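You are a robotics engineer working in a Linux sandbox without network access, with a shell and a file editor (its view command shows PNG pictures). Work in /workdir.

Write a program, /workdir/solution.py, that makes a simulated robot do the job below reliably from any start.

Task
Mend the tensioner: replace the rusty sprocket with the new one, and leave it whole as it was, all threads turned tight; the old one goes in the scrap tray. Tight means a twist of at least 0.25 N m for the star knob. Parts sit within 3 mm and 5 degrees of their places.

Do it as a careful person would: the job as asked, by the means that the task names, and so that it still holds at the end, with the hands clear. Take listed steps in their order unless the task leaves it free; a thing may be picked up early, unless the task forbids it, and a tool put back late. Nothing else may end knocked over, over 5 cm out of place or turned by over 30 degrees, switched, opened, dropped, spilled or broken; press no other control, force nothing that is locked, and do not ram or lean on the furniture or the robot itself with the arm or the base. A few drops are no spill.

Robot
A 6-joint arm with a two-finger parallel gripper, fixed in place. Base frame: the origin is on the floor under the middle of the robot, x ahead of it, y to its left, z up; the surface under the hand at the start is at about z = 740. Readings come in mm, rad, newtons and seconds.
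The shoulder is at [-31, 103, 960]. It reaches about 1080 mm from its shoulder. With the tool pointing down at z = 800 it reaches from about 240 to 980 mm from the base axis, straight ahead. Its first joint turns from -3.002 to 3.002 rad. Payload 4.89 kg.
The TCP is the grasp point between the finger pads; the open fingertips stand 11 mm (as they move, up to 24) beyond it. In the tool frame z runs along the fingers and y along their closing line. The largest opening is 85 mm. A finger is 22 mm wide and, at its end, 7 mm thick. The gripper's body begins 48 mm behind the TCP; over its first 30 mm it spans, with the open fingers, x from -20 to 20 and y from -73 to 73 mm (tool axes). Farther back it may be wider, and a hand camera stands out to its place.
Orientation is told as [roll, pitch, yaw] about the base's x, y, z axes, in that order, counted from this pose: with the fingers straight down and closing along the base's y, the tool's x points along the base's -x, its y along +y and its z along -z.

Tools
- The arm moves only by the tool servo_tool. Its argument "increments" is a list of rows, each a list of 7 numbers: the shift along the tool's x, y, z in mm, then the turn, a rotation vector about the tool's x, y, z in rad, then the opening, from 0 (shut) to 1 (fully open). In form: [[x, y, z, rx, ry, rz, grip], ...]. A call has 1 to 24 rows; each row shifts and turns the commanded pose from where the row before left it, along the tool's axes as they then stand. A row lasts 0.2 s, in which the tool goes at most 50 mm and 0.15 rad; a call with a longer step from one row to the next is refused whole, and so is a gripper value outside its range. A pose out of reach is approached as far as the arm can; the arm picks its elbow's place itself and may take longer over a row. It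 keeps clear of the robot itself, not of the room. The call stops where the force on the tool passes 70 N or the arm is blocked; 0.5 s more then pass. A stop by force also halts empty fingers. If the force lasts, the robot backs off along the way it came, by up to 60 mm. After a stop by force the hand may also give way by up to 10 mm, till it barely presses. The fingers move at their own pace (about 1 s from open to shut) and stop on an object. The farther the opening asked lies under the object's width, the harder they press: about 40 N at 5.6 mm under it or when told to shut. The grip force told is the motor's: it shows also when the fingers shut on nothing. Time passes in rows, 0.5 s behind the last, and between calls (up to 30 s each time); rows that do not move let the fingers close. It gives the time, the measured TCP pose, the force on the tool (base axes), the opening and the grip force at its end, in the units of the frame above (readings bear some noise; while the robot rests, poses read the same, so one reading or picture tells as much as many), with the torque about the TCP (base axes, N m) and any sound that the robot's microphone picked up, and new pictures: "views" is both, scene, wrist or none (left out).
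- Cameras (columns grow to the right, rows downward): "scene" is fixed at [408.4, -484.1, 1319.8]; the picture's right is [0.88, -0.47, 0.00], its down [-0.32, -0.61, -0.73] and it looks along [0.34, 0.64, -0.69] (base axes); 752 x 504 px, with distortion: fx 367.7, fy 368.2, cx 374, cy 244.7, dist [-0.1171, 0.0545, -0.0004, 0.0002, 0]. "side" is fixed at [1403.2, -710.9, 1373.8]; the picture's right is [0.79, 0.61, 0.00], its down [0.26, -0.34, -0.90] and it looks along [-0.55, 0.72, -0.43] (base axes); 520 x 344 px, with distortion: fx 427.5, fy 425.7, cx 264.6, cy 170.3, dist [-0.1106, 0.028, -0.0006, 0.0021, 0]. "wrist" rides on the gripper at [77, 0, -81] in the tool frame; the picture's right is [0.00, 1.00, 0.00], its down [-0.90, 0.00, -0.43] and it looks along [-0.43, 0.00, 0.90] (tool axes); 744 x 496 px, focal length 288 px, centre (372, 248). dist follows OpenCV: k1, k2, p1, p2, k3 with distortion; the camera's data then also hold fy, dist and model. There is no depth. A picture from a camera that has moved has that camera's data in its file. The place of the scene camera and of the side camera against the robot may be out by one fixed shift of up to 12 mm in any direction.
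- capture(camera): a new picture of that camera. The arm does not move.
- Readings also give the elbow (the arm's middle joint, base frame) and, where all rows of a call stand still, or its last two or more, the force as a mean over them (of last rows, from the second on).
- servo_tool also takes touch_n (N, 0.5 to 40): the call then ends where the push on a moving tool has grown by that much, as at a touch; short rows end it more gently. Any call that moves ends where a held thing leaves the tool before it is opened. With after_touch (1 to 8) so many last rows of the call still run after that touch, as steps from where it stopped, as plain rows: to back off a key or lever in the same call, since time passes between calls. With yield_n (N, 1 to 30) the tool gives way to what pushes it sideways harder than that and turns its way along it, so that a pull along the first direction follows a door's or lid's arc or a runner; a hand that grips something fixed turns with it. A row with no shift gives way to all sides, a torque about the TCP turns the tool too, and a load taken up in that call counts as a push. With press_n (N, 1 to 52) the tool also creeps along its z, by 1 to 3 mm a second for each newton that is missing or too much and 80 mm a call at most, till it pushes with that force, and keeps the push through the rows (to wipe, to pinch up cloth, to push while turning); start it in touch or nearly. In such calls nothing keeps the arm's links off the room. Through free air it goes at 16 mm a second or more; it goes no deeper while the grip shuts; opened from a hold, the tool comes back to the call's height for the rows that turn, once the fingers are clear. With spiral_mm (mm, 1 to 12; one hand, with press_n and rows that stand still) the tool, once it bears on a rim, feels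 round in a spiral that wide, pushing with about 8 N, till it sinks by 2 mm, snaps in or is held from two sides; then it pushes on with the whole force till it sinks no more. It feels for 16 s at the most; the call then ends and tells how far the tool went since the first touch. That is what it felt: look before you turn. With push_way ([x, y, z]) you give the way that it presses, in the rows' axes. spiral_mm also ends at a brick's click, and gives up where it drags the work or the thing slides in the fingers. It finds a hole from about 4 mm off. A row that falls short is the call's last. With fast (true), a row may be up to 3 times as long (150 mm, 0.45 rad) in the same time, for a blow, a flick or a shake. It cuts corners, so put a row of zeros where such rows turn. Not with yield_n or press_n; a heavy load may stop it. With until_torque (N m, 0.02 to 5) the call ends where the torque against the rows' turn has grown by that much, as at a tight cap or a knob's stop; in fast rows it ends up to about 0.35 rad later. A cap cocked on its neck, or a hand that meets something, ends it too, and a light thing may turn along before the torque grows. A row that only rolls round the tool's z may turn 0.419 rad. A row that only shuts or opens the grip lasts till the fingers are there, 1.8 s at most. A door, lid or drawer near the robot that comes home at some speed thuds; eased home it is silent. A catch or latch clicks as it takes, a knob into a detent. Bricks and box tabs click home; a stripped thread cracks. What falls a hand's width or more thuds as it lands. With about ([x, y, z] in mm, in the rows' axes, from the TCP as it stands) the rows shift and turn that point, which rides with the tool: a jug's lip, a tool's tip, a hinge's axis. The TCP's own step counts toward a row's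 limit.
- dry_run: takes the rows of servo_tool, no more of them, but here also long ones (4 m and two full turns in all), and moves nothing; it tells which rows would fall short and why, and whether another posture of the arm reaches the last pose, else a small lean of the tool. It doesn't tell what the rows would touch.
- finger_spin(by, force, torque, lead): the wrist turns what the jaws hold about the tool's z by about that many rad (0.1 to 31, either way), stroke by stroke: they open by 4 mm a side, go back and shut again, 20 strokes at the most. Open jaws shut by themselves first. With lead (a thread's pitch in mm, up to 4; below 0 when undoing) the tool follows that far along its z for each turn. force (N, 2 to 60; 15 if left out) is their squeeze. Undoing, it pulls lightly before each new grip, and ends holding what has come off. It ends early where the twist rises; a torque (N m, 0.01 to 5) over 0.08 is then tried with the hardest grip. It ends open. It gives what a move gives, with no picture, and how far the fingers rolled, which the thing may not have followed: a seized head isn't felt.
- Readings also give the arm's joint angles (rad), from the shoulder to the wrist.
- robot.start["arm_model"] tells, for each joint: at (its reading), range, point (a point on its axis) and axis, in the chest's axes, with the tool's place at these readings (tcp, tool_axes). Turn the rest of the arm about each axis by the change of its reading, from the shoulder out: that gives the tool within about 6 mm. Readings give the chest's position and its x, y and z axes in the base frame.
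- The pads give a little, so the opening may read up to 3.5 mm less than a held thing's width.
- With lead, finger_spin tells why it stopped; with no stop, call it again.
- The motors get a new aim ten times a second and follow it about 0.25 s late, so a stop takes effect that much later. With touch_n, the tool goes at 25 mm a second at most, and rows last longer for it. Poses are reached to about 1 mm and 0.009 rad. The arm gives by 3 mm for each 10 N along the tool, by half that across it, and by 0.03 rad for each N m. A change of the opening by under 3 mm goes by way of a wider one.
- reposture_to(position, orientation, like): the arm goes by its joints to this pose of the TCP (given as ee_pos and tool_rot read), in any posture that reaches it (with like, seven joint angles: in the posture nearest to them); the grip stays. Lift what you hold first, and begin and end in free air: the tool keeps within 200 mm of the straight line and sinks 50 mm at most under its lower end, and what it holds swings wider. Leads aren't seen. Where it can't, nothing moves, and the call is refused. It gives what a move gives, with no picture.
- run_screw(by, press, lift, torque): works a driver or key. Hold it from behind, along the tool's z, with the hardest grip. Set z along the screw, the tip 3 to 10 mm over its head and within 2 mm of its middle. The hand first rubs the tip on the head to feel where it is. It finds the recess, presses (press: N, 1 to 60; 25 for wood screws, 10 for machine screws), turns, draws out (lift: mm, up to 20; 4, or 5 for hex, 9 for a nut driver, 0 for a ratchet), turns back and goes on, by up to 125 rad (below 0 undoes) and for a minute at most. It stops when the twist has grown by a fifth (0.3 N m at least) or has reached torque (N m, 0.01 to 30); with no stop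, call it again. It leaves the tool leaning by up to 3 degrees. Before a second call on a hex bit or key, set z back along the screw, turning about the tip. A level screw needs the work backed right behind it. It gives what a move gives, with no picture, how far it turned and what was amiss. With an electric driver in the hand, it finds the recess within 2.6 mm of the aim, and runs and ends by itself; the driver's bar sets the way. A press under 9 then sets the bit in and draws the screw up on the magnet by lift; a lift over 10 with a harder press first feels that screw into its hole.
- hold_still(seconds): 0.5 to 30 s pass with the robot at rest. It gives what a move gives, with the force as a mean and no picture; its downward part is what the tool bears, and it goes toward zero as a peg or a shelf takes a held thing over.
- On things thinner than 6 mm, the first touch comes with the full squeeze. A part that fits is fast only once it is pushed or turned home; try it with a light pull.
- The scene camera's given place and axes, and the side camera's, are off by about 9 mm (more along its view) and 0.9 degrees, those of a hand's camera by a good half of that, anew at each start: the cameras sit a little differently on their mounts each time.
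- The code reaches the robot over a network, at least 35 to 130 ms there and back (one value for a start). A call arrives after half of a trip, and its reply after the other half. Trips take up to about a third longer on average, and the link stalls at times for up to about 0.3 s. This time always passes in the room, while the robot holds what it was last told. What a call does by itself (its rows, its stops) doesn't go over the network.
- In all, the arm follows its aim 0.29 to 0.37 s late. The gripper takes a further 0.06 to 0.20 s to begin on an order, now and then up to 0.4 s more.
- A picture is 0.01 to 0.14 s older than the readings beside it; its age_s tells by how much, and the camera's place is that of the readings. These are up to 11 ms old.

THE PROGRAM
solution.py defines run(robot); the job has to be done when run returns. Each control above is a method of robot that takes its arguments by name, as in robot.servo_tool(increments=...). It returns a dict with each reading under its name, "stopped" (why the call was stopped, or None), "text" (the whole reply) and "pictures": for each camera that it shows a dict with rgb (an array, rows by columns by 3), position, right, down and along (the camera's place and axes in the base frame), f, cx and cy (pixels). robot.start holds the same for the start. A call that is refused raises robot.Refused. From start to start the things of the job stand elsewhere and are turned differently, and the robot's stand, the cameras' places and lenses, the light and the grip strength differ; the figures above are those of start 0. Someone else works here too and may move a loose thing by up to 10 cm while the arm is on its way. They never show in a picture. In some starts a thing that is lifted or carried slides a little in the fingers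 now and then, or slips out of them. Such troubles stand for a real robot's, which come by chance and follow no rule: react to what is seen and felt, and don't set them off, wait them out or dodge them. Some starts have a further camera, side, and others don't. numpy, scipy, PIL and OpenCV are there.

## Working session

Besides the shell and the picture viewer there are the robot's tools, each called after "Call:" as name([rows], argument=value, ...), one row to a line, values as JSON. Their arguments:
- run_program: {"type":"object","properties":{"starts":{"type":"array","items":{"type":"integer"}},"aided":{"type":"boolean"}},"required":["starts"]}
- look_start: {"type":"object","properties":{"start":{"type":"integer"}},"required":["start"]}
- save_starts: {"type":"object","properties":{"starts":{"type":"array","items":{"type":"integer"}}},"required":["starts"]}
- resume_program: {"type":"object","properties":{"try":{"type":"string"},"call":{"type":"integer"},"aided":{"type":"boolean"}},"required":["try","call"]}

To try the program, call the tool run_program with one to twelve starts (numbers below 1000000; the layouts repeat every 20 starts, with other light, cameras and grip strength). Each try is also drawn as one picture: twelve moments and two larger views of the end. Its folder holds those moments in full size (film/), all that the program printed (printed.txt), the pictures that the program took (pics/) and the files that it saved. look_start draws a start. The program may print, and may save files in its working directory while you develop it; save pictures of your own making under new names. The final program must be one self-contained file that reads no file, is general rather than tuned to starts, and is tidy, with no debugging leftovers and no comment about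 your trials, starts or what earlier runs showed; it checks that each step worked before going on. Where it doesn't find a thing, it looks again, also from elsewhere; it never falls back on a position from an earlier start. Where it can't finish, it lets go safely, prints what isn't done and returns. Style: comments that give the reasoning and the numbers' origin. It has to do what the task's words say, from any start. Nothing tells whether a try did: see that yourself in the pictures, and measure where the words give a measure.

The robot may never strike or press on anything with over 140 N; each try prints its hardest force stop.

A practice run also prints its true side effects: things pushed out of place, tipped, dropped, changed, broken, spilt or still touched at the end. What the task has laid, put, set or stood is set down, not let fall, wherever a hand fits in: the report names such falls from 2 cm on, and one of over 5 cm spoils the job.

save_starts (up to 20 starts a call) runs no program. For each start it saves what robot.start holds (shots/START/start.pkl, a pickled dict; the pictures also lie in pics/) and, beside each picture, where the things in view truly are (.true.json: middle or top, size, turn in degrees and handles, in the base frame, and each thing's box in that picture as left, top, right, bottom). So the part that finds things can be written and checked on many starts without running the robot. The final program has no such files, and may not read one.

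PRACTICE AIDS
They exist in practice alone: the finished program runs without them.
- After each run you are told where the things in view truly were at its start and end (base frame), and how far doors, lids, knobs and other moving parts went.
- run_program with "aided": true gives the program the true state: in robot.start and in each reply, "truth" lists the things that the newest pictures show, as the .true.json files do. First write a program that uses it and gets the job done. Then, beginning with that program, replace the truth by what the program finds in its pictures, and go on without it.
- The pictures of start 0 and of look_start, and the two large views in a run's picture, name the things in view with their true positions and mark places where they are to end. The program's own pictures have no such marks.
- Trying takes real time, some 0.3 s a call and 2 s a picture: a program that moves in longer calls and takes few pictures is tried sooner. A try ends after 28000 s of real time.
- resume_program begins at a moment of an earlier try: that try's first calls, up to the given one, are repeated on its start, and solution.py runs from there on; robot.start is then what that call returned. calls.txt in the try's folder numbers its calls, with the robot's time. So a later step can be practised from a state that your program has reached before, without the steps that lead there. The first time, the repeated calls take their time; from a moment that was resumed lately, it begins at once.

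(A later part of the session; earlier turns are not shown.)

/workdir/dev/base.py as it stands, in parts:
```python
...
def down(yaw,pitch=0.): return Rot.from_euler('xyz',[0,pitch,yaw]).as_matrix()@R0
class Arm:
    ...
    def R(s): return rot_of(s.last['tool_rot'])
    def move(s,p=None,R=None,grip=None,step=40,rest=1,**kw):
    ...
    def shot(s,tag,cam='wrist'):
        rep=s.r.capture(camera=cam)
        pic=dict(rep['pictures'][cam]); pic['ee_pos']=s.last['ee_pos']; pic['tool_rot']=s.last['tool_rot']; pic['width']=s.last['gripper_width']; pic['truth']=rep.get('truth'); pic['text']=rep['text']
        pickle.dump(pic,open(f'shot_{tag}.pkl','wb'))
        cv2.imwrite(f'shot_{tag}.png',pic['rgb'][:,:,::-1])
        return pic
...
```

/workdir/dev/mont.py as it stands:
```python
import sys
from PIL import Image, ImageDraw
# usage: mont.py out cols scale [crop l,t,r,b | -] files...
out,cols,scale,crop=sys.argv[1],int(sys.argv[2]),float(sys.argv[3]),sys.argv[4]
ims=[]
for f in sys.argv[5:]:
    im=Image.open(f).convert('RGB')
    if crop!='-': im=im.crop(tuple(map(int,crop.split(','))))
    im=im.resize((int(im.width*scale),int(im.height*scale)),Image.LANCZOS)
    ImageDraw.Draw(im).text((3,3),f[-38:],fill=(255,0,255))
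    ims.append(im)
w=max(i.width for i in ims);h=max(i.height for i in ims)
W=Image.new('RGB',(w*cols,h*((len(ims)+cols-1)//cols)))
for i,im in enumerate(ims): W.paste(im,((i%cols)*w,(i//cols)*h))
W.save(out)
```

```bash
cd /workdir; d=$(ls -d runs/* | tail -1); cat $d/printed.txt | cut -c1-200 | grep -v -E '^(chest|elbow|joint|moment|force|clock|ee_pos|tool_rot)'; cd $d;  python3 ../../dev/mont.py ../../v/a.png 3 1.3 172,140,572,440 shot_{k0,k2,k3,k5,g0,g1,g2,g4,g5}.png; python3 ../../dev/mont.py ../../v/b.png 2 2 172,140,572,440 shot_{s0,s1,s2,s3}.png
```

```text
1 move t 238.7 p [720.9, 155.9, 892.4] r [0.009, 0.005, 2.695] F [1.4, 0.6, -0.8] M [0.01, 0.02, 0.03] w 39.3 g 39.3 stop None
2 move t 242.6 p [720.6, 155.5, 891.2] r [0.002, 0.002, 0.787] F [-0.7, -0.4, -0.4] M [0.0, 0.01, 0.01] w 39.3 g 39.5 stop None
3 move t 244.4 p [657.5, 34.7, 890.6] r [0.002, 0.0, 0.787] F [0.1, 0.8, 0.3] M [-0.03, -0.03, 0.0] w 39.3 g 39.6 stop None
4 move t 246.1 p [657.2, 36.7, 790.5] r [0.002, -0.002, 0.789] F [0.6, -0.5, -0.8] M [0.02, 0.03, -0.02] w 39.3 g 39.8 stop None
5 move t 248.5 p [657.7, 35.9, 777.8] r [0.002, 0.0, 0.789] F [0.6, 0.7, 0.6] M [0.03, 0.01, 0.01] w 39.3 g 40.1 stop stopped in row 9: the force on the tool changed by as much as was asked; the comma
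gripper_width: 39.3
grip_force: 40.1
stopped in row 9: the force on the tool changed by as much as was asked; the commanded pose now lies on the row's line, as far along as the tool got
6 move t 250.8 p [657.7, 35.9, 777.8] r [0.002, -0.002, 0.789] F [-0.4, -0.2, 0.0] M [0.05, -0.02, 0.0] w 59.9 g 0.0 stop None
7 move t 252.1 p [657.4, 35.0, 810.8] r [-0.002, -0.004, 0.78] F [-0.3, 0.5, 0.5] M [0.0, -0.02, -0.06] w 84.9 g 0.0 stop None
8 move t 253.5 p [657.8, 35.8, 879.8] r [-0.002, -0.004, 0.78] F [-0.4, -0.1, -0.6] M [0.01, 0.0, 0.02] w 84.9 g 0.0 stop None
9 move t 255.3 p [721.7, 155.4, 849.9] r [0.0, -0.002, 0.78] F [0.0, 0.0, -0.7] M [0.0, 0.01, 0.0] w 84.9 g 0.0 stop None
10 move t 258.8 p [703.5, 172.7, 850.2] r [-0.005, 0.002, 2.353] F [0.5, -0.1, 0.2] M [-0.02, -0.02, 0.0] w 84.9 g 0.0 stop None
11 move t 262.3 p [703.6, 173.4, 850.1] r [-0.007, 0.0, 0.784] F [-0.5, 0.1, 0.0] M [-0.03, 0.01, -0.02] w 84.9 g 0.1 stop None
12 move t 265.6 p [703.7, 173.5, 850.1] r [0.0, -0.005, -0.783] F [-0.3, -0.1, 0.8] M [0.0, 0.02, 0.01] w 84.9 g 0.0 stop None
13 move t 267.7 p [703.6, 172.6, 807.6] r [0.0, -0.005, -0.782] F [-0.8, -0.2, 0.7] M [0.01, -0.03, -0.02] w 84.9 g 0.0 stop None
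14 move t 270.8 p [703.7, 172.6, 807.7] r [0.002, -0.005, -0.791] F [-0.7, -0.3, -0.2] M [0.02, 0.0, 0.02] w 54.2 g 39.1 stop None
15 move t 273.4 p [703.3, 172.7, 840.3] r [0.0, -0.005, -0.791] F [-0.2, 0.0, -0.7] M [0.0, -0.02, 0.0] w 54.2 g 39.0 stop None
16 move t 274.7 p [703.5, 173.7, 879.8] r [0.0, -0.005, -0.791] F [0.6, 0.1, -0.3] M [0.02, 0.01, 0.01] w 54.2 g 39.4 stop None
17 move t 276.6 p [575.0, 116.9, 879.5] r [0.0, -0.005, -0.791] F [0.1, 0.3, -0.9] M [0.02, 0.01, -0.02] w 54.2 g 38.8 stop None
18 move t 278.1 p [576.2, 117.1, 775.4] r [0.002, -0.005, -0.791] F [-0.5, 0.1, -0.7] M [0.01, -0.01, 0.01] w 54.2 g 39.1 stop None
19 move t 280.5 p [576.3, 117.1, 762.1] r [0.002, -0.005, -0.791] F [0.0, -0.6, 0.6] M [0.03, -0.02, 0.0] w 54.2 g 38.9 stop stopped in row 9: the force on the tool changed by as much as was asked; th
gripper_width: 54.2
grip_force: 38.9
stopped in row 9: the force on the tool changed by as much as was asked; the commanded pose now lies on the row's line, as far along as the tool got
20 move t 283.0 p [576.3, 117.1, 762.1] r [0.002, -0.005, -0.791] F [-0.3, -0.2, 0.4] M [-0.01, 0.03, -0.02] w 85.2 g 0.1 stop None
21 move t 284.2 p [576.5, 115.6, 799.7] r [0.002, -0.004, -0.792] F [0.1, 1.5, -0.9] M [0.0, 0.01, -0.01] w 85.2 g 0.1 stop None
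22 move t 285.7 p [576.4, 116.0, 879.9] r [0.002, -0.005, -0.79] F [0.2, -0.1, -0.1] M [0.0, 0.03, 0.0] w 85.2 g 0.0 stop None
23 move t 287.5 p [721.3, 156.4, 849.9] r [0.0, -0.003, -0.79] F [-0.1, -0.1, -0.3] M [0.01, 0.02, 0.01] w 85.2 g 0.0 stop None
24 move t 291.0 p [720.5, 155.4, 849.7] r [0.0, 0.003, 0.791] F [-1.3, -0.1, -0.9] M [-0.03, 0.04, 0.01] w 85.2 g 0.1 stop None
25 move t 292.3 p [721.4, 156.4, 820.8] r [0.0, 0.003, 0.789] F [0.4, -0.3, 0.1] M [0.0, 0.01, 0.04] w 85.2 g 0.0 stop None
26 move t 294.4 p [701.5, 136.1, 809.7] r [0.007, -0.599, 0.785] F [0.3, 0.1, 0.0] M [0.02, 0.01, -0.01] w 85.2 g 0.1 stop None
27 move t 296.4 p [720.8, 155.9, 849.6] r [0.006, -0.002, 0.786] F [0.0, -1.1, -0.5] M [0.02, -0.03, 0.01] w 85.2 g 0.2 stop None
[{'name': 'new sprocket', 'centre': [813.0, 111.0, 750.0], 'size': [56.0, 57.0, 20.0], 'yaw': 40.0, 'tilt': 0, 'foot_top_z': [740.0, 760.0]}, {'name': 'spacer collar', 'centre': [721.0, 156.0, 792.0],
28 move t 297.7 p [720.9, 155.7, 849.5] r [0.006, -0.002, 0.786] F [-0.6, -0.5, 0.2] M [-0.01, -0.05, -0.04] w 85.2 g 0.1 stop None
```

View /workdir/v/a.png

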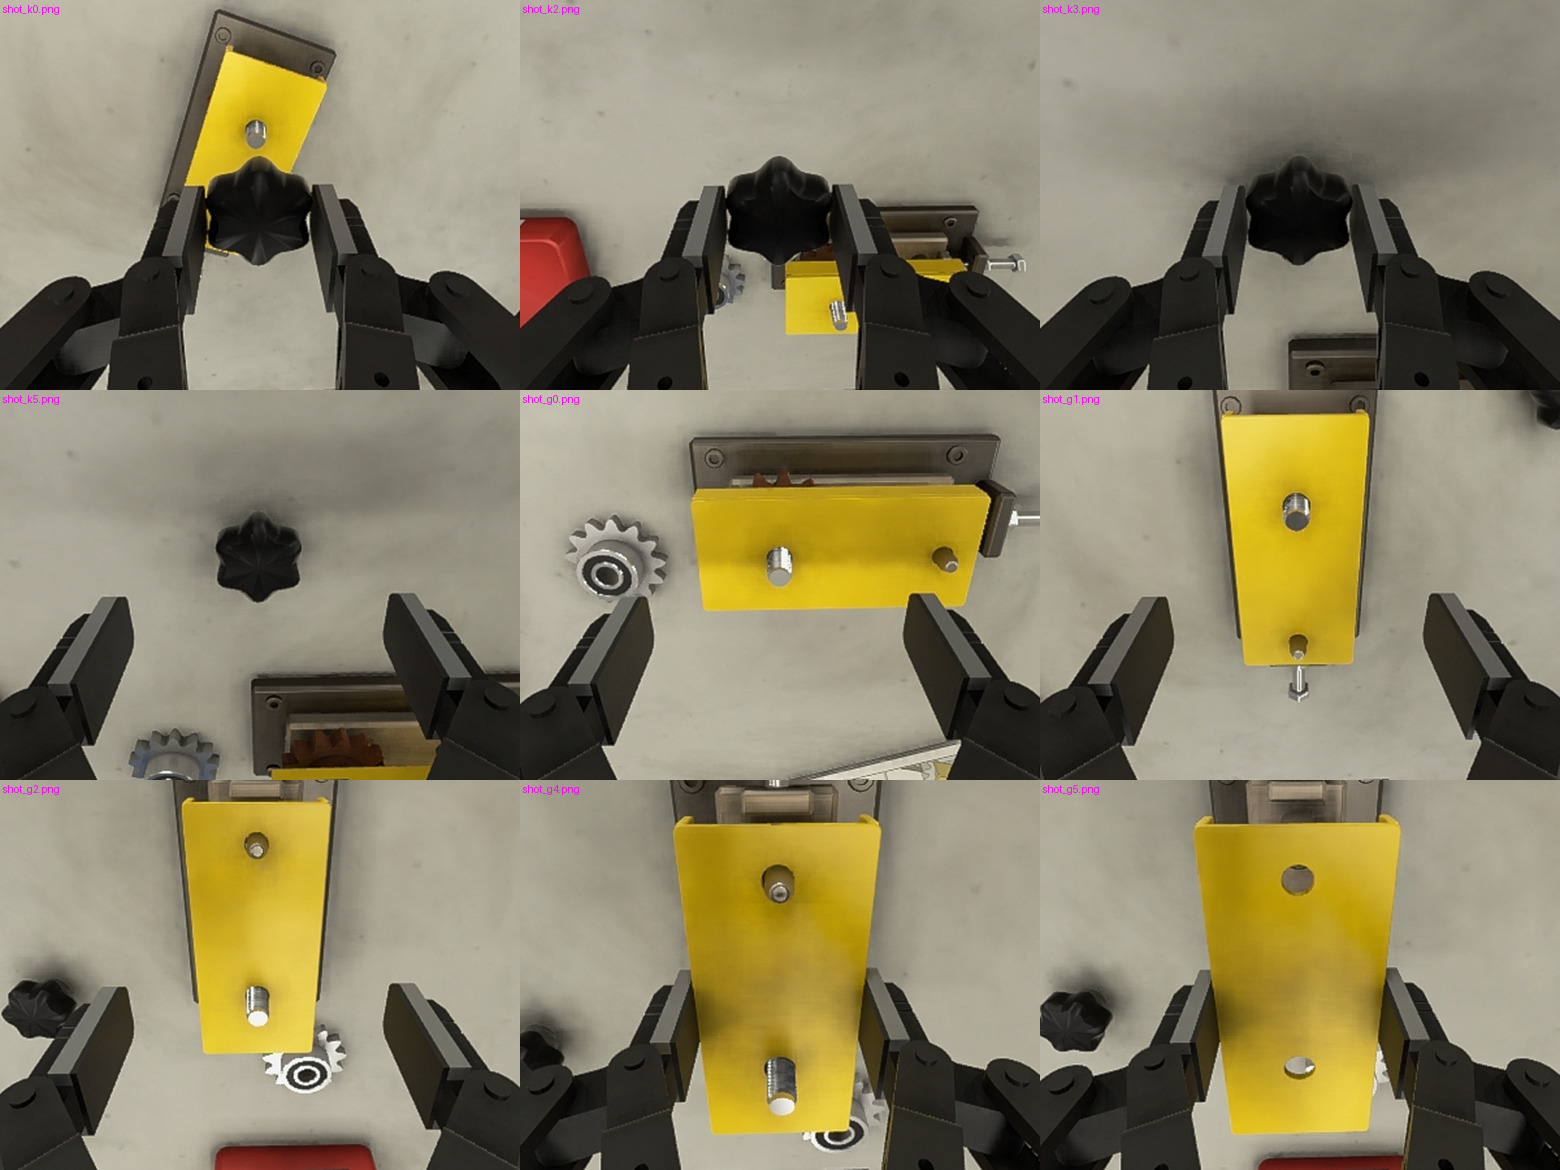

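View /workdir/v/b.png

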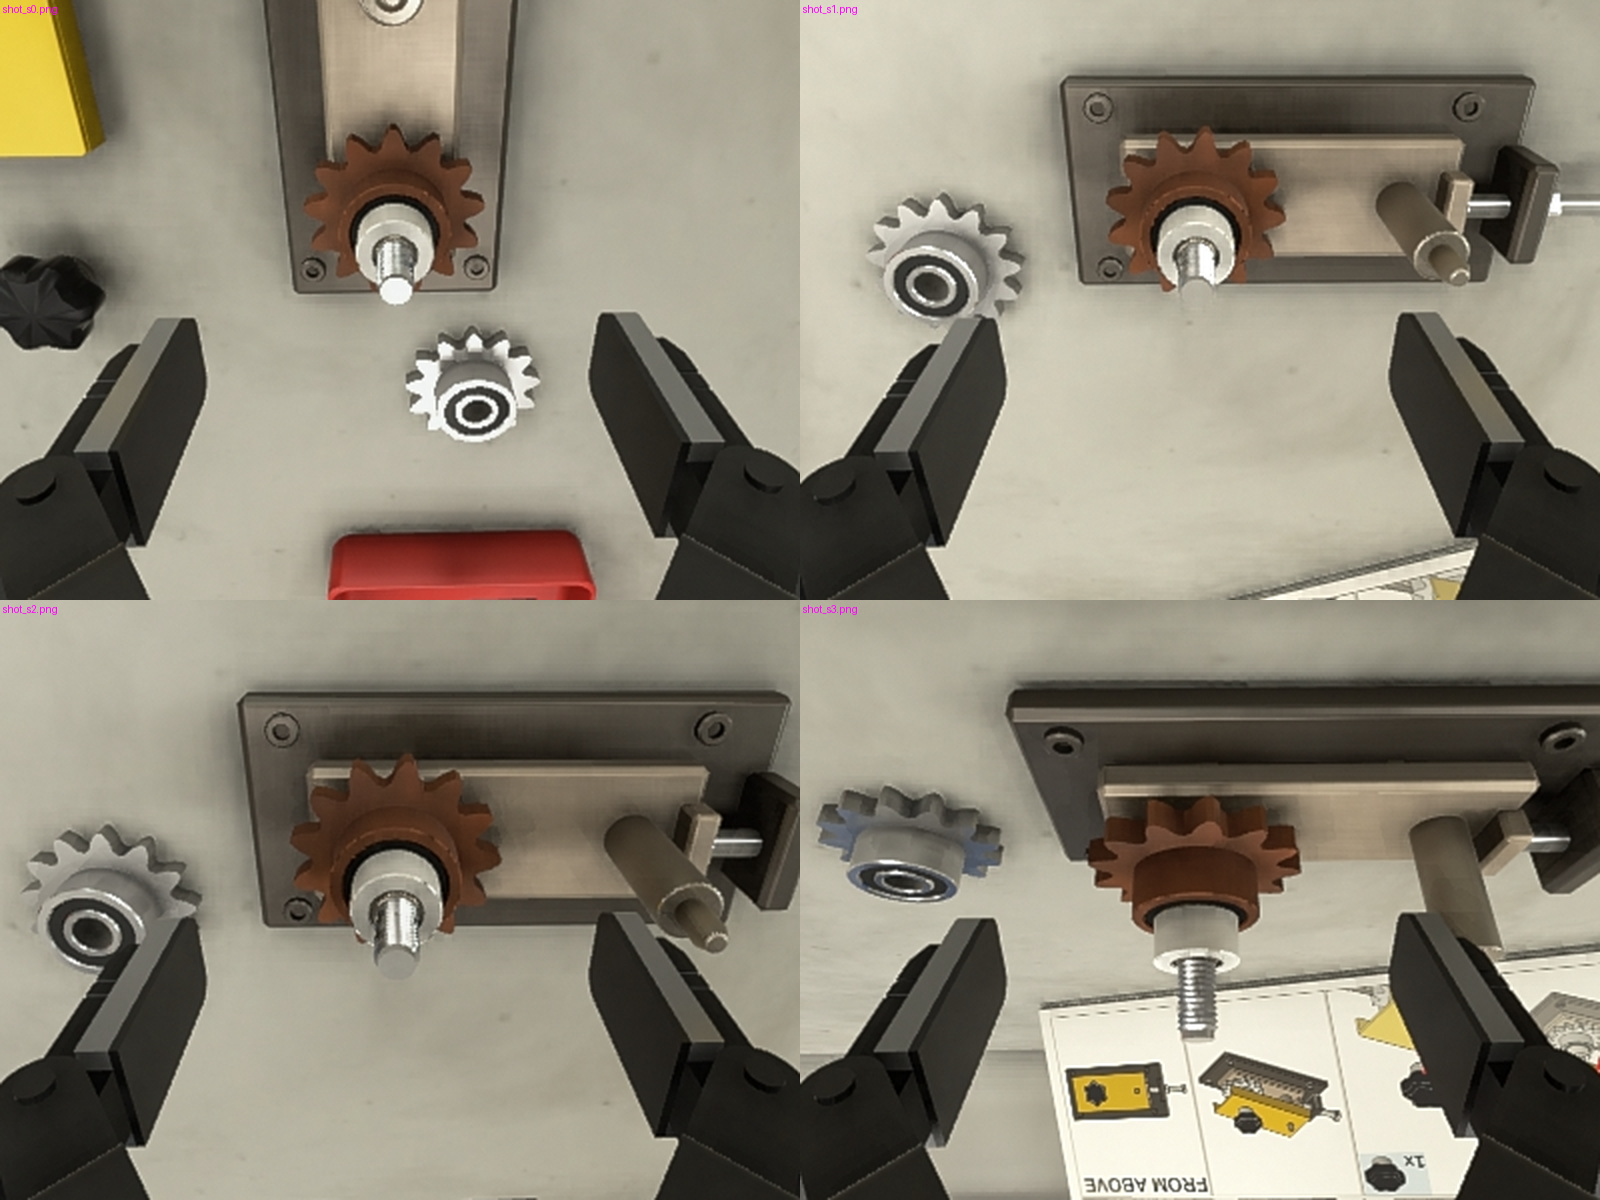

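```bash
cd /workdir; tail -3 runs/004_start0/calls.txt; cat > dev/e4.py <<'EOF'
def run(robot):
    a=Arm(robot)
    K=np.array([721.4,155.6,828.]); yaw=np.radians(45)
    u=np.array([1,-1,0])/2**.5; v=np.array([1,1,0])/2**.5
    a.move([K[0],K[1],850],down(yaw),grip=0.45)
    a.move([K[0],K[1],812.5],step=8); a.shot('c0')
    a.move(grip=0.15,rest=5); a.shot('c1')
    a.move([K[0],K[1],850],step=4); a.shot('c2')
    P=K-130*v+100*u
    a.move([P[0],P[1],850]); a.shot('c3')
    a.move([P[0],P[1],775]); 
    r=a.move([P[0],P[1],760],step=2,touch_n=3); a.shot('c4')
    a.move(grip=0.5,rest=4);
    a.move([P[0],P[1],790],grip=1); a.shot('c5')
    a.move([P[0],P[1],850],grip=1); a.shot('c6')
    a.move([K[0],K[1],850]); a.shot('r0')
    a.move([K[0],K[1],850],grip=0.6)
    a.move([K[0],K[1],799],step=8); a.shot('r1')
    a.move(grip=0.25,rest=5); a.shot('r2')
    a.move([K[0],K[1],860],step=4); a.shot('r3')
    T=[926,-7]
    a.move([T[0],T[1],860]); a.shot('r4')
    a.move([T[0],T[1],790]);
    r=a.move([T[0],T[1],765],step=2,touch_n=3); a.shot('r5')
    a.move(grip=0.55,rest=4);
    a.move([T[0],T[1],860]); a.shot('r6')
    a.move([K[0],K[1],860],grip=1); a.shot('a0')
    a.move([K[0],K[1],825],grip=1); a.shot('a1')
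    a.move([K[0]-20,K[1]-20,810],down(yaw,-0.6)); a.shot('a2')
    a.move([K[0]-25,K[1]-25,790],down(yaw,-0.8)); a.shot('a3')
    a.move([K[0],K[1],860],down(yaw)); print(robot.capture(camera='wrist')['truth'])
    a.move(grip=0,rest=5)
    a.move([K[0],K[1],830],step=2,touch_n=3)
    a.move([K[0],K[1],860],down(yaw))
    Q=K-70*u
    a.move([Q[0],Q[1],860],down(yaw))
    a.move([Q[0],Q[1],820],step=2,touch_n=3)
    a.move([K[0],K[1],860],down(yaw))
    a.move([K[0],K[1],860],down(yaw),grip=1)
EOF
cat dev/base.py dev/e4.py > solution.py
```

```text
78 296.4 s servo_tool
79 296.5 s capture
80 297.7 s servo_tool
```

Call:
resume_program(try="004_start0", call=80, aided=true)

```text
start 0: the program ran to its end; ended at 367 s after 51 calls; force stops 0; side effects: none; picture: runs/005_start0/film.png
truly, at the start (base frame, mm): new sprocket middle [813.0, 111.0, 750.0], turned 40.0 degrees; chain guard middle [704.0, 173.0, 793.0], turned -45.0 degrees; star knob middle [721.0, 156.0, 814.0], turned -45.0 degrees; rusty sprocket middle [722.0, 155.0, 776.0], turned -45.0 degrees; scrap top [926.0, -7.0, 744.0], turned -45.0 degrees
truly, at the end (base frame, mm): thrust ring middle [721.0, 156.0, 763.0], turned -45.0 degrees; new sprocket middle [813.0, 111.0, 750.0], turned 40.0 degrees; spacer collar middle [700.0, -7.0, 746.0], turned -45.0 degrees; chain guard middle [576.0, 117.0, 747.0], turned -45.0 degrees; star knob middle [658.0, 35.0, 754.0], turned -46.0 degrees; rusty sprocket middle [925.0, -9.0, 754.0], turned -45.0 degrees; scrap top [926.0, -7.0, 744.0], turned -45.0 degrees; scrap tray middle [926.0, -7.0, 755.0], turned -45.0 degrees; leaflet middle [863.0, 461.0, 873.0], turned -25.0 degrees
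722.2, 156.3, 860.3] r [0.003, 0.0, 0.782] F [0.9, 0.3, 0.5] M [-0.01, 0.0, 0.0] w 85.1 g 0.1 stop None
[{'name': 'thrust ring', 'centre': [721.0, 156.0, 763.0], 'size': [24.0, 23.0, 6.0], 'yaw': -45.0, 'tilt': 0, 'foot_top_z': [760.0, 766.0]}, {'name': 'new sprocket', 'centre': [813.0, 111.0, 750.0], 'size': [56.0, 57.0, 20.0], 'yaw': 40.0, 'tilt': 0, 'foot_top_z': [740.0, 760.0]}, {'name': 'spacer collar', 'centre': [700.0, -7.0, 746.0], 'size': [22.0, 21.0, 12.0], 'yaw': -45.0, 'tilt': 0, 'foot_top_z': [740.0, 752.0]}, {'name': 'chain guard', 'centre': [576.0, 117.0, 747.0], 'size': [120.0, 54.0, 15.0], 'yaw': -45.0, 'tilt': 0, 'foot_top_z': [740.0, 755.0]}, {'name': 'star knob', 'centre': [658.0, 35.0, 754.0], 'size': [40.0, 40.0, 28.0], 'yaw': -46.0, 'tilt': 0, 'foot_top_z': [740.0, 767.0]}, {'name': 'rusty sprocket', 'centre': [925.0, -9.0, 754.0], 'size': [56.0, 57.0, 20.0], 'yaw': -45.0, 'tilt': 0, 'foot_top_z': [744.0, 764.0]}, {'name': 'scrap', 'top': [926.0, -7.0, 744.0], 'size': [124.0, 124.0], 'yaw': -45.0}, {'name': 'scrap tray', 'centre': [926.0, -7.0, 755.0], 'size': [130.0, 130.0, 30.0], 'yaw': -45.0, 'tilt': 0, 'foot_top_z': [740.0, 770.0]}, {'name': 'leaflet', 'centre': [863.0, 461.0, 873.0], 'size': [420.0, 193.0, 265.0], 'yaw': -25.0, 'tilt': 0, 'foot_top_z': [740.0, 1005.0]}]
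26 move t 354.3 p [722.2, 156.2, 860.2] r [0.003, 0.0, 0.782] F [-0.3, 0.1, 0.0] M [0.0, 0.01, -0.01] w 0.1 g 32.2 stop None
27 move t 357.5 p [723.1, 155.8, 839.9] r [0.003, 0.0, 0.782] F [0.3, 0.3, -0.1] M [0.0, 0.0, -0.01] w 0.1 g 31.8 stop stopped in row 13: the force on the tool changed by as much as was asked; the commanded pose now lies on the row's line, as far along as the tool got
28 move t 358.6 p [720.9, 155.6, 859.7] r [0.003, 0.0, 0.782] F [-0.3, 0.1, 0.4] M [0.04, -0.02, -0.01] w 0.1 g 31.8 stop None
29 move t 360.0 p [671.1, 205.0, 860.8] r [0.002, 0.0, 0.782] F [0.8, -0.2, 0.4] M [0.0, -0.04, -0.02] w 0.1 g 32.6 stop None
30 move t 363.7 p [671.5, 205.2, 833.9] r [0.003, 0.0, 0.782] F [0.2, -0.8, -0.2] M [-0.02, -0.01, -0.02] w 0.1 g 31.8 stop stopped in row 16: the force on the tool changed by as much as was asked; the commanded pose now lies on the row's line, as far along as the tool got
31 move t 365.1 p [720.3, 155.0, 859.8] r [-0.006, -0.002, 0.79] F [-0.1, -0.1, -0.2] M [0.02, 0.01, -0.01] w 0.1 g 31.9 stop None
32 move t 367.4 p [720.2, 155.1, 859.9] r [-0.007, -0.002, 0.791] F [-0.4, 0.7, -0.1] M [0.0, 0.0, -0.03] w 85.3 g 0.1 stop None
```

```bash
cd /workdir; d=$(ls -d runs/* | tail -1); head -22 $d/printed.txt | cut -c1-150 ; tail -1 $d/calls.txt; cd $d;  python3 ../../dev/mont.py ../../v/a.png 3 1.7 222,180,522,420 shot_{c1,c2,c3,c4,c5,c6,r0,r2,r3,r4,r5,r6}.png; python3 ../../dev/mont.py ../../v/b.png 2 2 172,140,572,440 shot_{a0,a1,a2,a3}.png
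```

```text
1 move t 299.3 p [721.0, 155.9, 850.9] r [0.004, 0.0, 0.789] F [-0.4, 0.3, 0.5] M [0.03, -0.03, 0.0] w 38.6 g 0.0 stop None
2 move t 301.3 p [721.9, 155.2, 813.4] r [0.004, 0.0, 0.789] F [-0.4, -0.7, 0.4] M [-0.02, 0.02, -0.02] w 38.6 g 0.1 stop None
3 move t 304.0 p [721.6, 155.5, 813.4] r [0.005, 0.0, 0.789] F [-1.6, 1.5, 0.8] M [0.05, 0.04, 0.01] w 22.0 g 34.2 stop None
4 move t 307.1 p [721.7, 155.4, 850.9] r [0.004, 0.0, 0.789] F [0.1, -0.4, -0.1] M [0.01, 0.01, 0.02] w 22.0 g 33.8 stop None
5 move t 309.2 p [699.1, -6.6, 851.2] r [0.004, 0.0, 0.789] F [-0.3, 0.6, 0.6] M [-0.02, 0.0, -0.01] w 22.0 g 34.2 stop None
6 move t 310.7 p [700.7, -7.0, 777.1] r [-0.002, -0.002, 0.789] F [-0.7, 0.0, -0.7] M [-0.01, 0.0, -0.02] w 22.0 g 33.6 stop None
7 move t 312.6 p [700.2, -6.9, 767.4] r [-0.002, -0.002, 0.789] F [0.3, -0.2, 0.3] M [0.0, -0.03, 0.04] w 22.0 g 33.7 stop stopped in row 7: the force
8 move t 314.9 p [700.2, -6.9, 767.4] r [-0.002, -0.002, 0.789] F [-0.3, 0.4, -0.1] M [0.01, 0.01, 0.0] w 42.6 g 0.0 stop None
9 move t 316.1 p [700.3, -7.0, 789.4] r [-0.002, -0.002, 0.789] F [-0.1, -0.6, 0.3] M [0.0, 0.02, 0.01] w 85.0 g 0.1 stop None
10 move t 317.6 p [699.9, -7.9, 850.9] r [-0.002, -0.002, 0.789] F [0.9, -0.1, -0.7] M [-0.02, 0.01, -0.01] w 85.0 g 0.1 stop None
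11 move t 319.7 p [722.1, 156.7, 850.2] r [-0.002, 0.0, 0.789] F [0.0, -0.2, -0.6] M [0.02, 0.0, 0.03] w 85.0 g 0.0 stop None
12 move t 321.6 p [723.0, 156.0, 850.3] r [-0.002, 0.0, 0.789] F [0.0, -0.7, 0.3] M [0.03, 0.05, 0.0] w 51.2 g 0.1 stop None
13 move t 324.0 p [722.4, 156.2, 799.5] r [-0.002, 0.0, 0.789] F [0.0, 0.6, 0.3] M [-0.01, 0.0, -0.01] w 51.2 g 0.1 stop None
14 move t 326.7 p [722.4, 156.3, 799.6] r [-0.002, 0.0, 0.789] F [-1.6, 0.3, 0.1] M [0.0, -0.04, -0.02] w 33.7 g 39.7 stop None
15 move t 330.9 p [722.4, 155.6, 859.5] r [-0.002, 0.0, 0.789] F [0.5, -0.3, -1.3] M [0.0, 0.04, -0.03] w 33.7 g 39.5 stop None
16 move t 333.4 p [927.1, -8.5, 858.4] r [-0.002, 0.0, 0.789] F [1.0, 0.4, -2.3] M [-0.01, 0.01, 0.02] w 33.7 g 39.8 stop None
17 move t 334.9 p [926.5, -8.2, 789.4] r [-0.002, -0.002, 0.789] F [-0.6, 0.0, -1.4] M [0.01, -0.02, 0.0] w 33.7 g 39.6 stop None
18 move t 337.3 p [926.1, -7.9, 777.5] r [-0.004, 0.0, 0.789] F [0.0, 0.4, 1.2] M [-0.05, -0.01, 0.01] w 33.7 g 39.8 stop stopped in row 9: the force 
19 move t 339.6 p [926.1, -7.9, 777.5] r [-0.002, 0.0, 0.789] F [0.3, -0.2, 0.6] M [0.01, 0.02, -0.02] w 46.9 g 0.0 stop None
20 move t 341.2 p [926.8, -6.6, 860.4] r [-0.004, -0.002, 0.789] F [0.0, 0.2, -0.2] M [0.01, 0.02, 0.0] w 46.9 g 0.1 stop None
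21 move t 343.9 p [722.4, 155.4, 861.0] r [-0.004, -0.002, 0.789] F [0.0, 0.2, -0.1] M [0.03, 0.02, 0.0] w 85.1 g 0.0 stop None
22 move t 345.2 p [722.1, 155.4, 826.2] r [-0.002, 0.0, 0.789] F [-0.4, -0.5, -0.4] M [-0.01, -0.01, 0.0] w 85.1 g 0.2 stop None
131 367.4 s servo_tool
```

View /workdir/v/a.png

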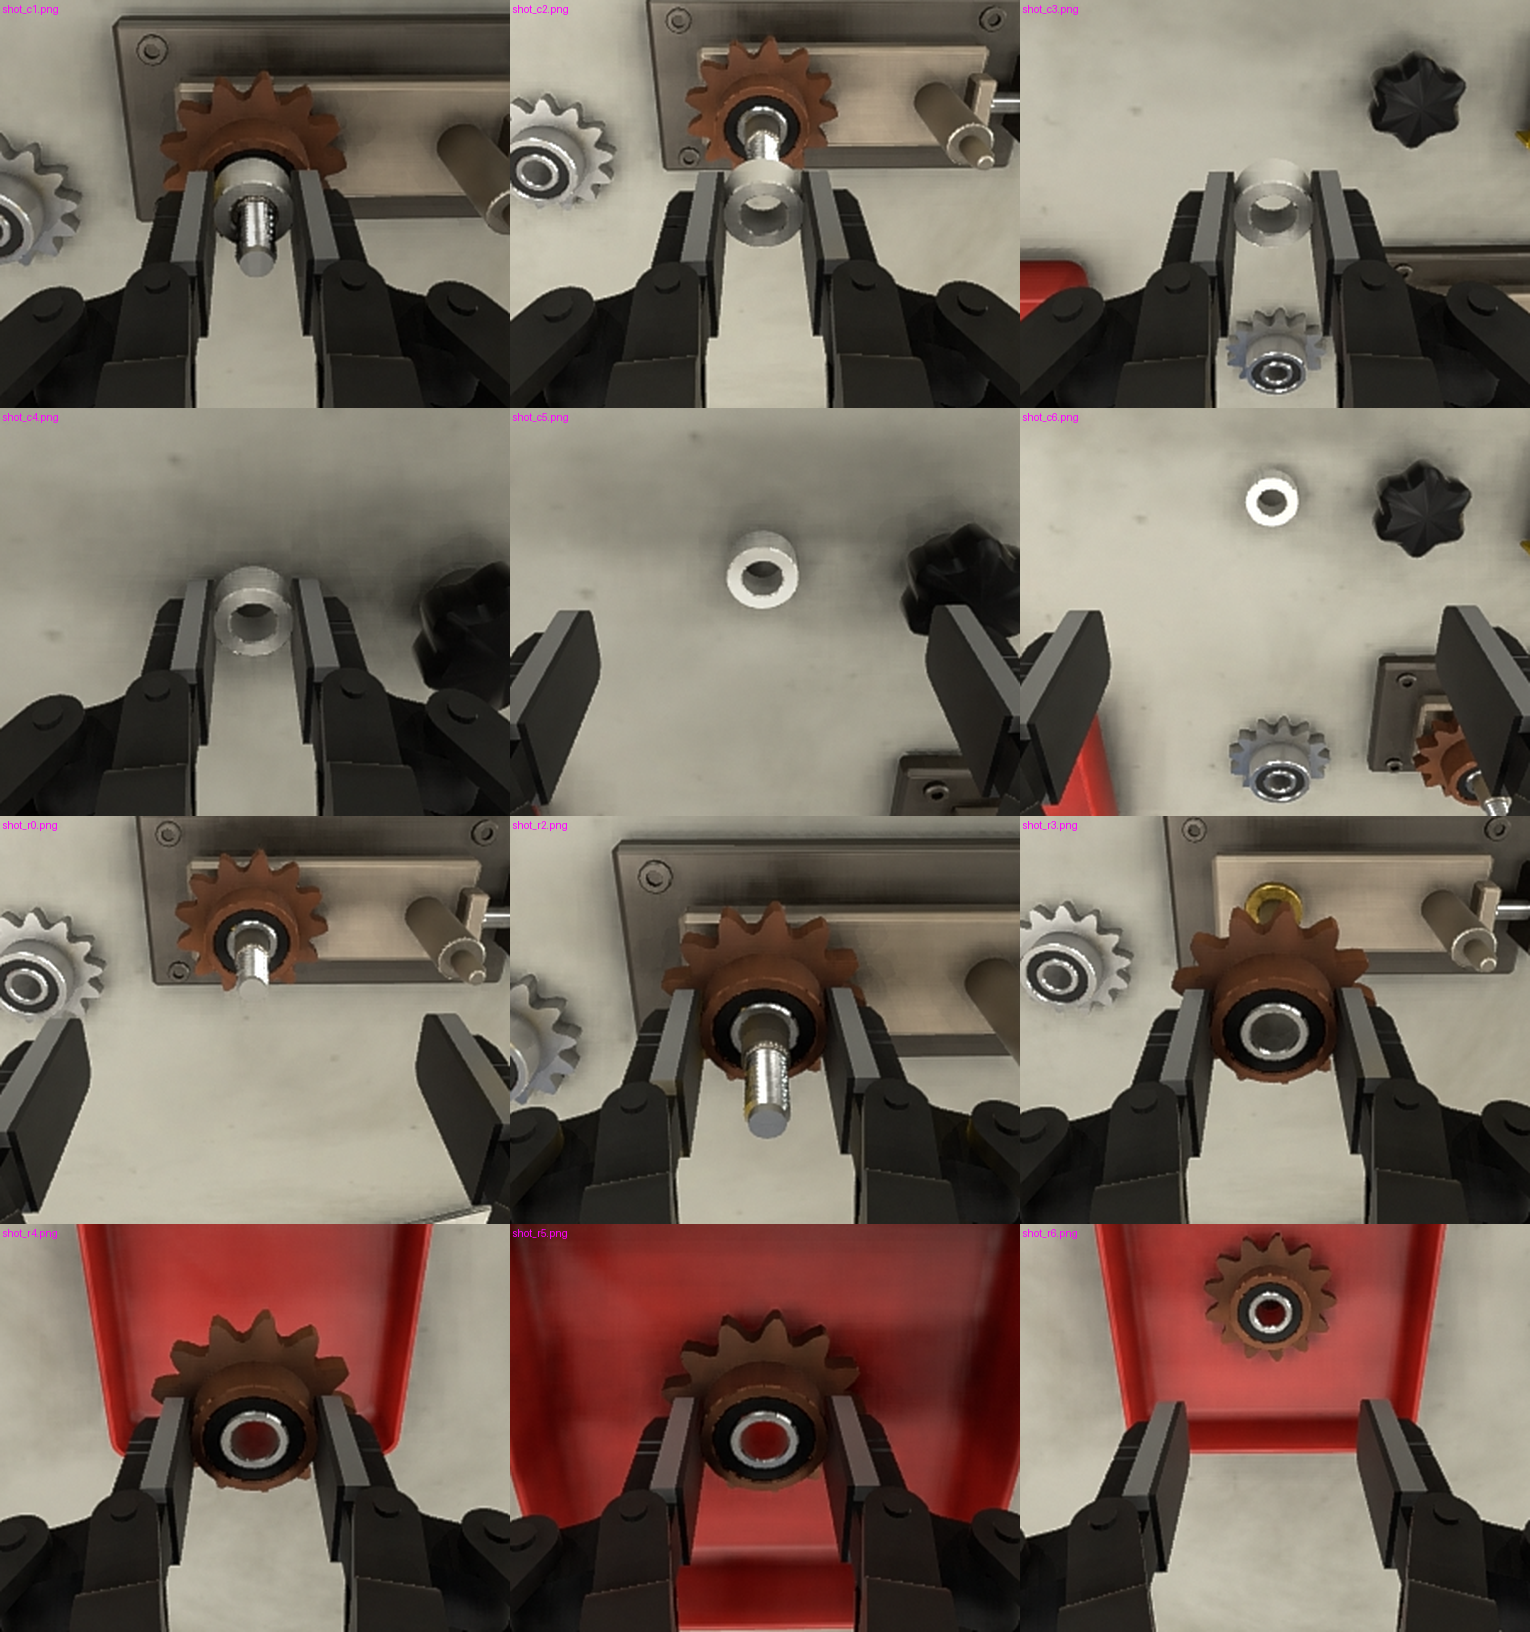

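View /workdir/v/b.png

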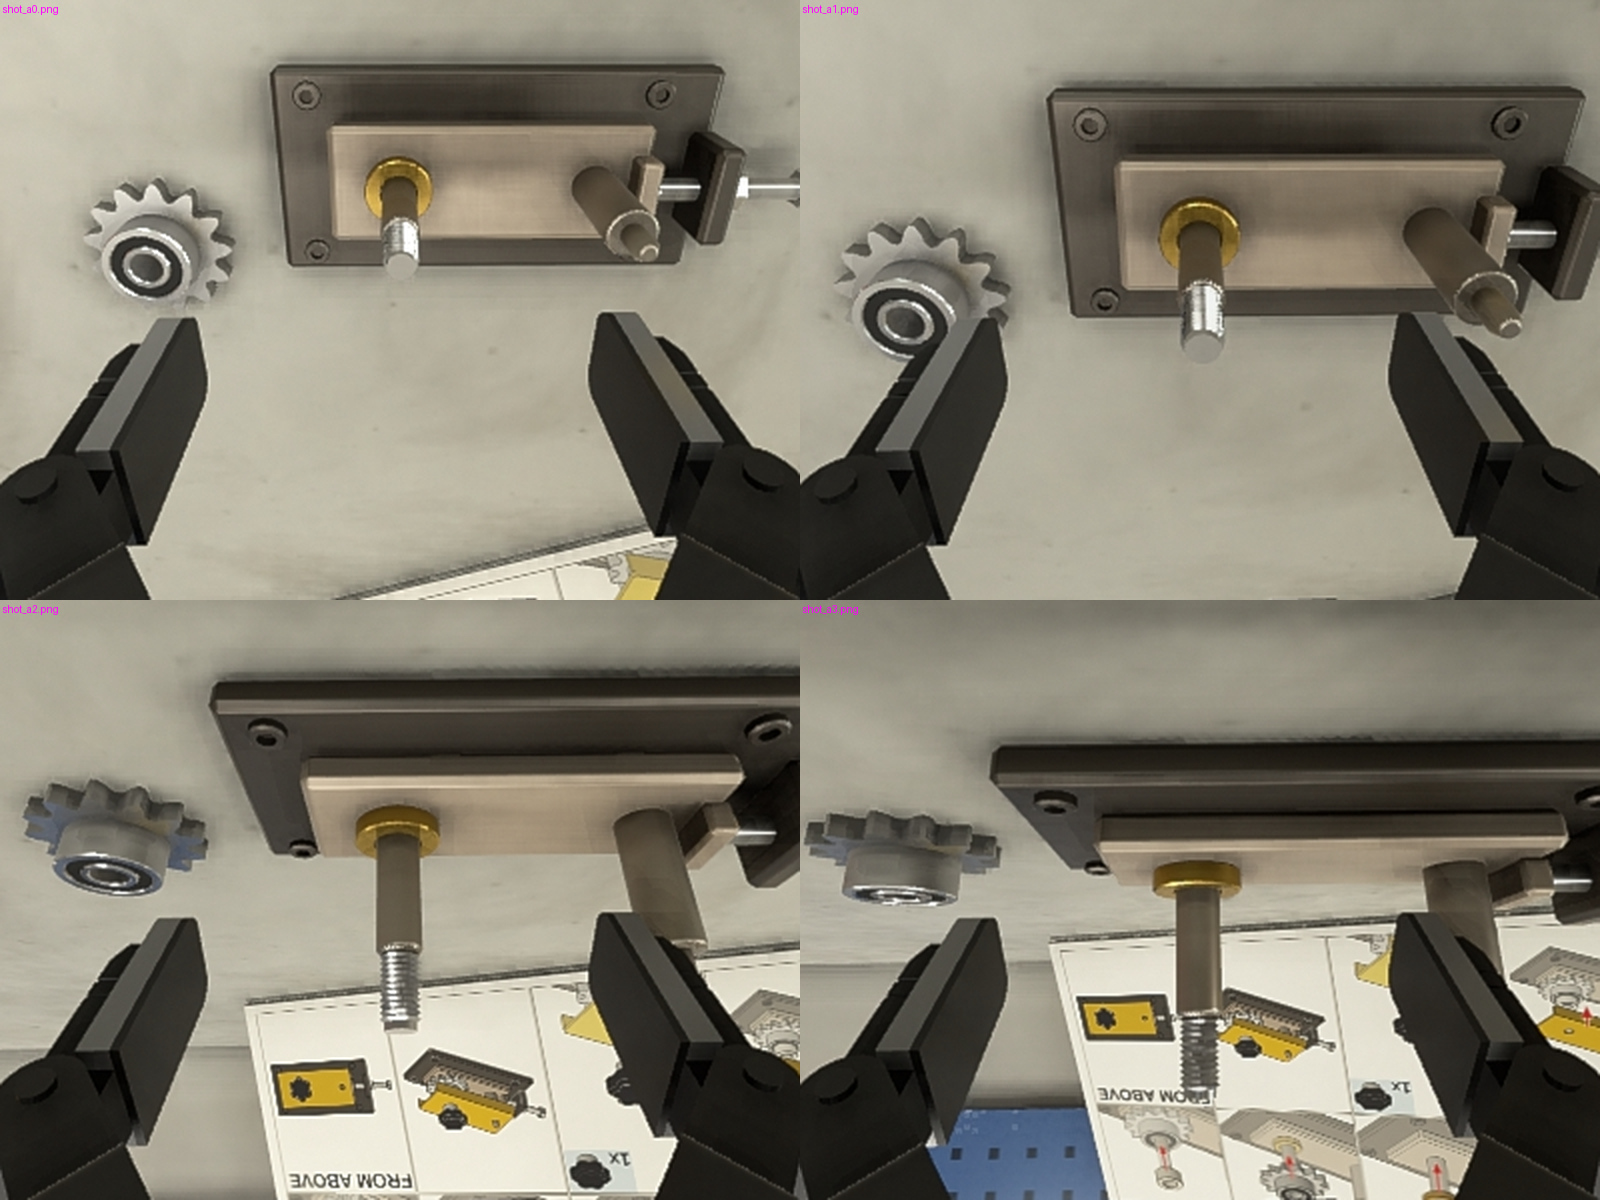

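```bash
cd /workdir; cat >> dev/base.py <<'EOF'
def settle(a,p,R,tol=0.25,n=6):
    p=np.array(p,float)
    for i in range(n):
        e=p-a.p; er=Rot.from_matrix(R@a.R.T).as_rotvec()
        if np.linalg.norm(e[:2])<tol and np.linalg.norm(er)<0.006: break
        a.move(a.cp+0.8*e,Rot.from_rotvec(0.6*er).as_matrix()@a.cR if np.linalg.norm(er)>0.006 else a.cR,rest=0)
def tr(robot,names):
    print([(t['name'],t['centre'],t['yaw'],t['tilt']) for t in robot.capture(camera='wrist')['truth'] if t['name'] in names])
EOF
cat > dev/e5.py <<'EOF'
def run(robot):
    a=Arm(robot)
    K=np.array([721.4,155.6,0.]); yaw=np.radians(45); Z=np.array([0,0,1.])
    u=np.array([1,-1,0])/2**.5; v=np.array([1,1,0])/2**.5
    N=np.array([813,111,0.]); R=down(yaw)
    a.move(N+860*Z,R,grip=0.6); a.move(N+790*Z); settle(a,N+790*Z,R); a.move(a.cp-17*Z,step=5)
    a.move(grip=0.25,rest=5); a.move(N+860*Z,step=15); a.shot('n0')
    for off in [0,1,1.5,2,2.5,3]:
        print('OFF',off)
        T=K+off*v
        a.move(T+853*Z,R); settle(a,T+853*Z,R)
        r=a.move(a.cp-58*Z,step=3,touch_n=6)
        a.shot('n_%g'%off)
        a.move(a.cp*[1,1,0]+858*Z,step=6)
    T=K
    a.move(T+853*Z,R); settle(a,T+853*Z,R)
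    r=a.move(a.cp-58*Z,step=3,touch_n=6)
    a.move(grip=0.6,rest=4); a.move(K+860*Z,step=10); a.shot('n1'); tr(robot,['new sprocket'])
    N=np.array([700.2,-7,0.])
    a.move(N+860*Z,R,grip=0.45); a.move(N+785*Z); settle(a,N+785*Z,R); a.move(a.cp-18*Z,step=5)
    a.move(grip=0.15,rest=5); a.move(N+860*Z,step=15); a.shot('c0')
    for off in [0,1,1.5,2,2.5,3]:
        print('OFF',off)
        T=K+off*v
        a.move(T+847*Z,R); settle(a,T+847*Z,R)
        r=a.move(a.cp-38*Z,step=3,touch_n=6)
        a.shot('c_%g'%off)
        a.move(a.cp*[1,1,0]+852*Z,step=6)
    T=K
    a.move(T+847*Z,R); settle(a,T+847*Z,R)
    r=a.move(a.cp-38*Z,step=3,touch_n=6)
    a.move(grip=0.45,rest=4); a.move(K+860*Z,step=10); a.shot('c1'); tr(robot,['spacer collar'])
    N=np.array([576.3,117.1,0.]); R=down(-yaw)
    a.move(N+860*Z,R,grip=0.85); a.move(N+785*Z); settle(a,N+785*Z,R); a.move(a.cp-22*Z,step=5)
    a.move(grip=0.55,rest=5); a.move(N+860*Z,step=15); a.shot('g0')
    G=K-25*u
    for off in [0,0.5,1,1.5,2,-1,-2]:
        print('OFF',off)
        T=G+off*v
        a.move(T+832*Z,R); settle(a,T+832*Z,R)
        r=a.move(a.cp-28*Z,step=2,touch_n=6)
        a.shot('g_%g'%off)
        a.move(a.cp*[1,1,0]+835*Z,step=6)
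    T=G
    a.move(T+832*Z,R); settle(a,T+832*Z,R)
    r=a.move(a.cp-28*Z,step=2,touch_n=6)
    a.move(grip=0.85,rest=4); a.move(G+860*Z,step=10); a.shot('g1'); tr(robot,['chain guard'])
    N=np.array([657.7,35.5,0.]); R=down(yaw)
    a.move(N+860*Z,R,grip=0.7); a.move(N+795*Z); settle(a,N+795*Z,R); a.move(a.cp-20*Z,step=5)
    a.move(grip=0.3,rest=5); a.move(N+870*Z,step=15); a.shot('k0')
    a.move(K+870*Z)
EOF
cat dev/base.py dev/e5.py > solution.py
```

```text
(no output)
```

Call:
resume_program(try="005_start0", call=131, aided=true)

```text
start 0: the program ran to its end; ended at 693 s after 245 calls; force stops 0; side effects: ct knob is still touched; picture: runs/006_start0/film.png
truly, at the start (base frame, mm): new sprocket middle [813.0, 111.0, 750.0], turned 40.0 degrees; chain guard middle [704.0, 173.0, 793.0], turned -45.0 degrees; star knob middle [721.0, 156.0, 814.0], turned -45.0 degrees; rusty sprocket middle [722.0, 155.0, 776.0], turned -45.0 degrees; scrap top [926.0, -7.0, 744.0], turned -45.0 degrees
truly, at the end (base frame, mm): new sprocket middle [722.0, 156.0, 776.0], turned 40.0 degrees; spacer collar middle [631.0, -44.0, 746.0], turned -45.0 degrees; chain guard middle [704.0, 173.0, 792.0], turned -45.0 degrees; star knob middle [722.0, 155.0, 849.0], turned -46.0 degrees; rusty sprocket middle [926.0, -9.0, 754.0], turned -45.0 degrees; scrap top [926.0, -7.0, 744.0], turned -45.0 degrees; scrap tray middle [926.0, -7.0, 755.0], turned -45.0 degrees; leaflet middle [863.0, 461.0, 873.0], turned -25.0 degrees
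 r [0.003, 0.0, -0.789] F [-0.5, 0.2, -1.3] M [0.0, -0.04, 0.0] w 54.0 g 39.0 stop None
200 move t 664.5 p [704.4, 173.3, 831.4] r [0.003, 0.0, -0.789] F [0.8, -0.8, -1.0] M [0.02, 0.01, 0.04] w 54.0 g 38.7 stop None
201 move t 665.5 p [703.3, 173.4, 832.2] r [0.003, 0.0, -0.789] F [0.0, 0.1, -0.3] M [-0.03, -0.02, 0.0] w 54.0 g 39.2 stop None
202 move t 669.1 p [703.6, 173.0, 808.7] r [0.003, 0.002, -0.789] F [0.8, -0.9, 0.0] M [0.01, 0.03, -0.03] w 54.0 g 38.6 stop stopped in row 15: the force on the tool changed by as much as was asked; the commanded pose now lies on the row's line, as far along as the tool got
203 move t 671.3 p [703.6, 173.0, 808.7] r [0.003, 0.002, -0.789] F [-0.2, -0.1, 0.1] M [0.01, 0.0, 0.01] w 72.6 g 0.2 stop None
204 move t 673.4 p [703.3, 172.8, 859.4] r [0.003, 0.002, -0.789] F [0.5, -0.2, 0.5] M [0.01, 0.02, -0.01] w 72.6 g 0.0 stop None
[('chain guard', [704.0, 173.0, 792.0], -45.0, 2)]
205 move t 677.0 p [658.2, 35.1, 859.3] r [-0.002, -0.002, 0.784] F [0.3, -0.1, 0.1] M [0.02, 0.01, -0.01] w 59.2 g 0.1 stop None
206 move t 678.4 p [658.0, 35.3, 795.1] r [-0.002, -0.002, 0.784] F [0.5, 0.1, -0.6] M [0.01, -0.02, -0.01] w 59.2 g 0.0 stop None
207 move t 679.4 p [657.9, 35.3, 795.1] r [-0.002, -0.002, 0.784] F [0.3, -0.5, -0.6] M [0.02, -0.02, 0.02] w 59.2 g 0.0 stop None
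208 move t 680.3 p [657.4, 35.7, 794.5] r [-0.002, -0.002, 0.784] F [-0.1, 0.5, -0.9] M [0.0, 0.01, -0.02] w 59.2 g 0.0 stop None
209 move t 681.3 p [657.4, 35.6, 794.6] r [-0.002, -0.002, 0.784] F [0.2, -0.2, -0.2] M [-0.01, -0.02, 0.02] w 59.2 g 0.0 stop None
210 move t 682.2 p [658.3, 35.0, 794.5] r [-0.002, -0.002, 0.784] F [0.3, -0.6, 0.8] M [0.03, 0.02, 0.01] w 59.2 g 0.1 stop None
211 move t 683.2 p [657.9, 36.4, 795.3] r [-0.002, -0.002, 0.784] F [-0.4, -0.4, 0.1] M [-0.01, 0.01, 0.01] w 59.2 g 0.1 stop None
212 move t 684.2 p [657.6, 34.9, 795.1] r [-0.002, -0.002, 0.784] F [0.2, 0.3, -0.3] M [0.04, 0.0, 0.0] w 59.2 g 0.0 stop None
213 move t 685.9 p [657.4, 34.9, 775.3] r [-0.002, -0.002, 0.784] F [0.4, -0.3, 0.5] M [0.02, 0.03, 0.02] w 59.2 g 0.0 stop None
214 move t 688.5 p [657.3, 34.9, 775.5] r [-0.002, -0.002, 0.784] F [0.5, 0.6, -0.4] M [0.01, 0.04, 0.01] w 39.1 g 40.4 stop None
215 move t 690.9 p [657.8, 35.0, 869.3] r [-0.002, -0.002, 0.784] F [-0.3, -0.1, -0.4] M [-0.03, -0.01, -0.01] w 39.1 g 39.8 stop None
216 move t 692.7 p [721.3, 155.1, 870.4] r [-0.002, -0.002, 0.784] F [1.1, -0.1, -0.8] M [0.01, -0.02, 0.01] w 39.1 g 39.9 stop None
```

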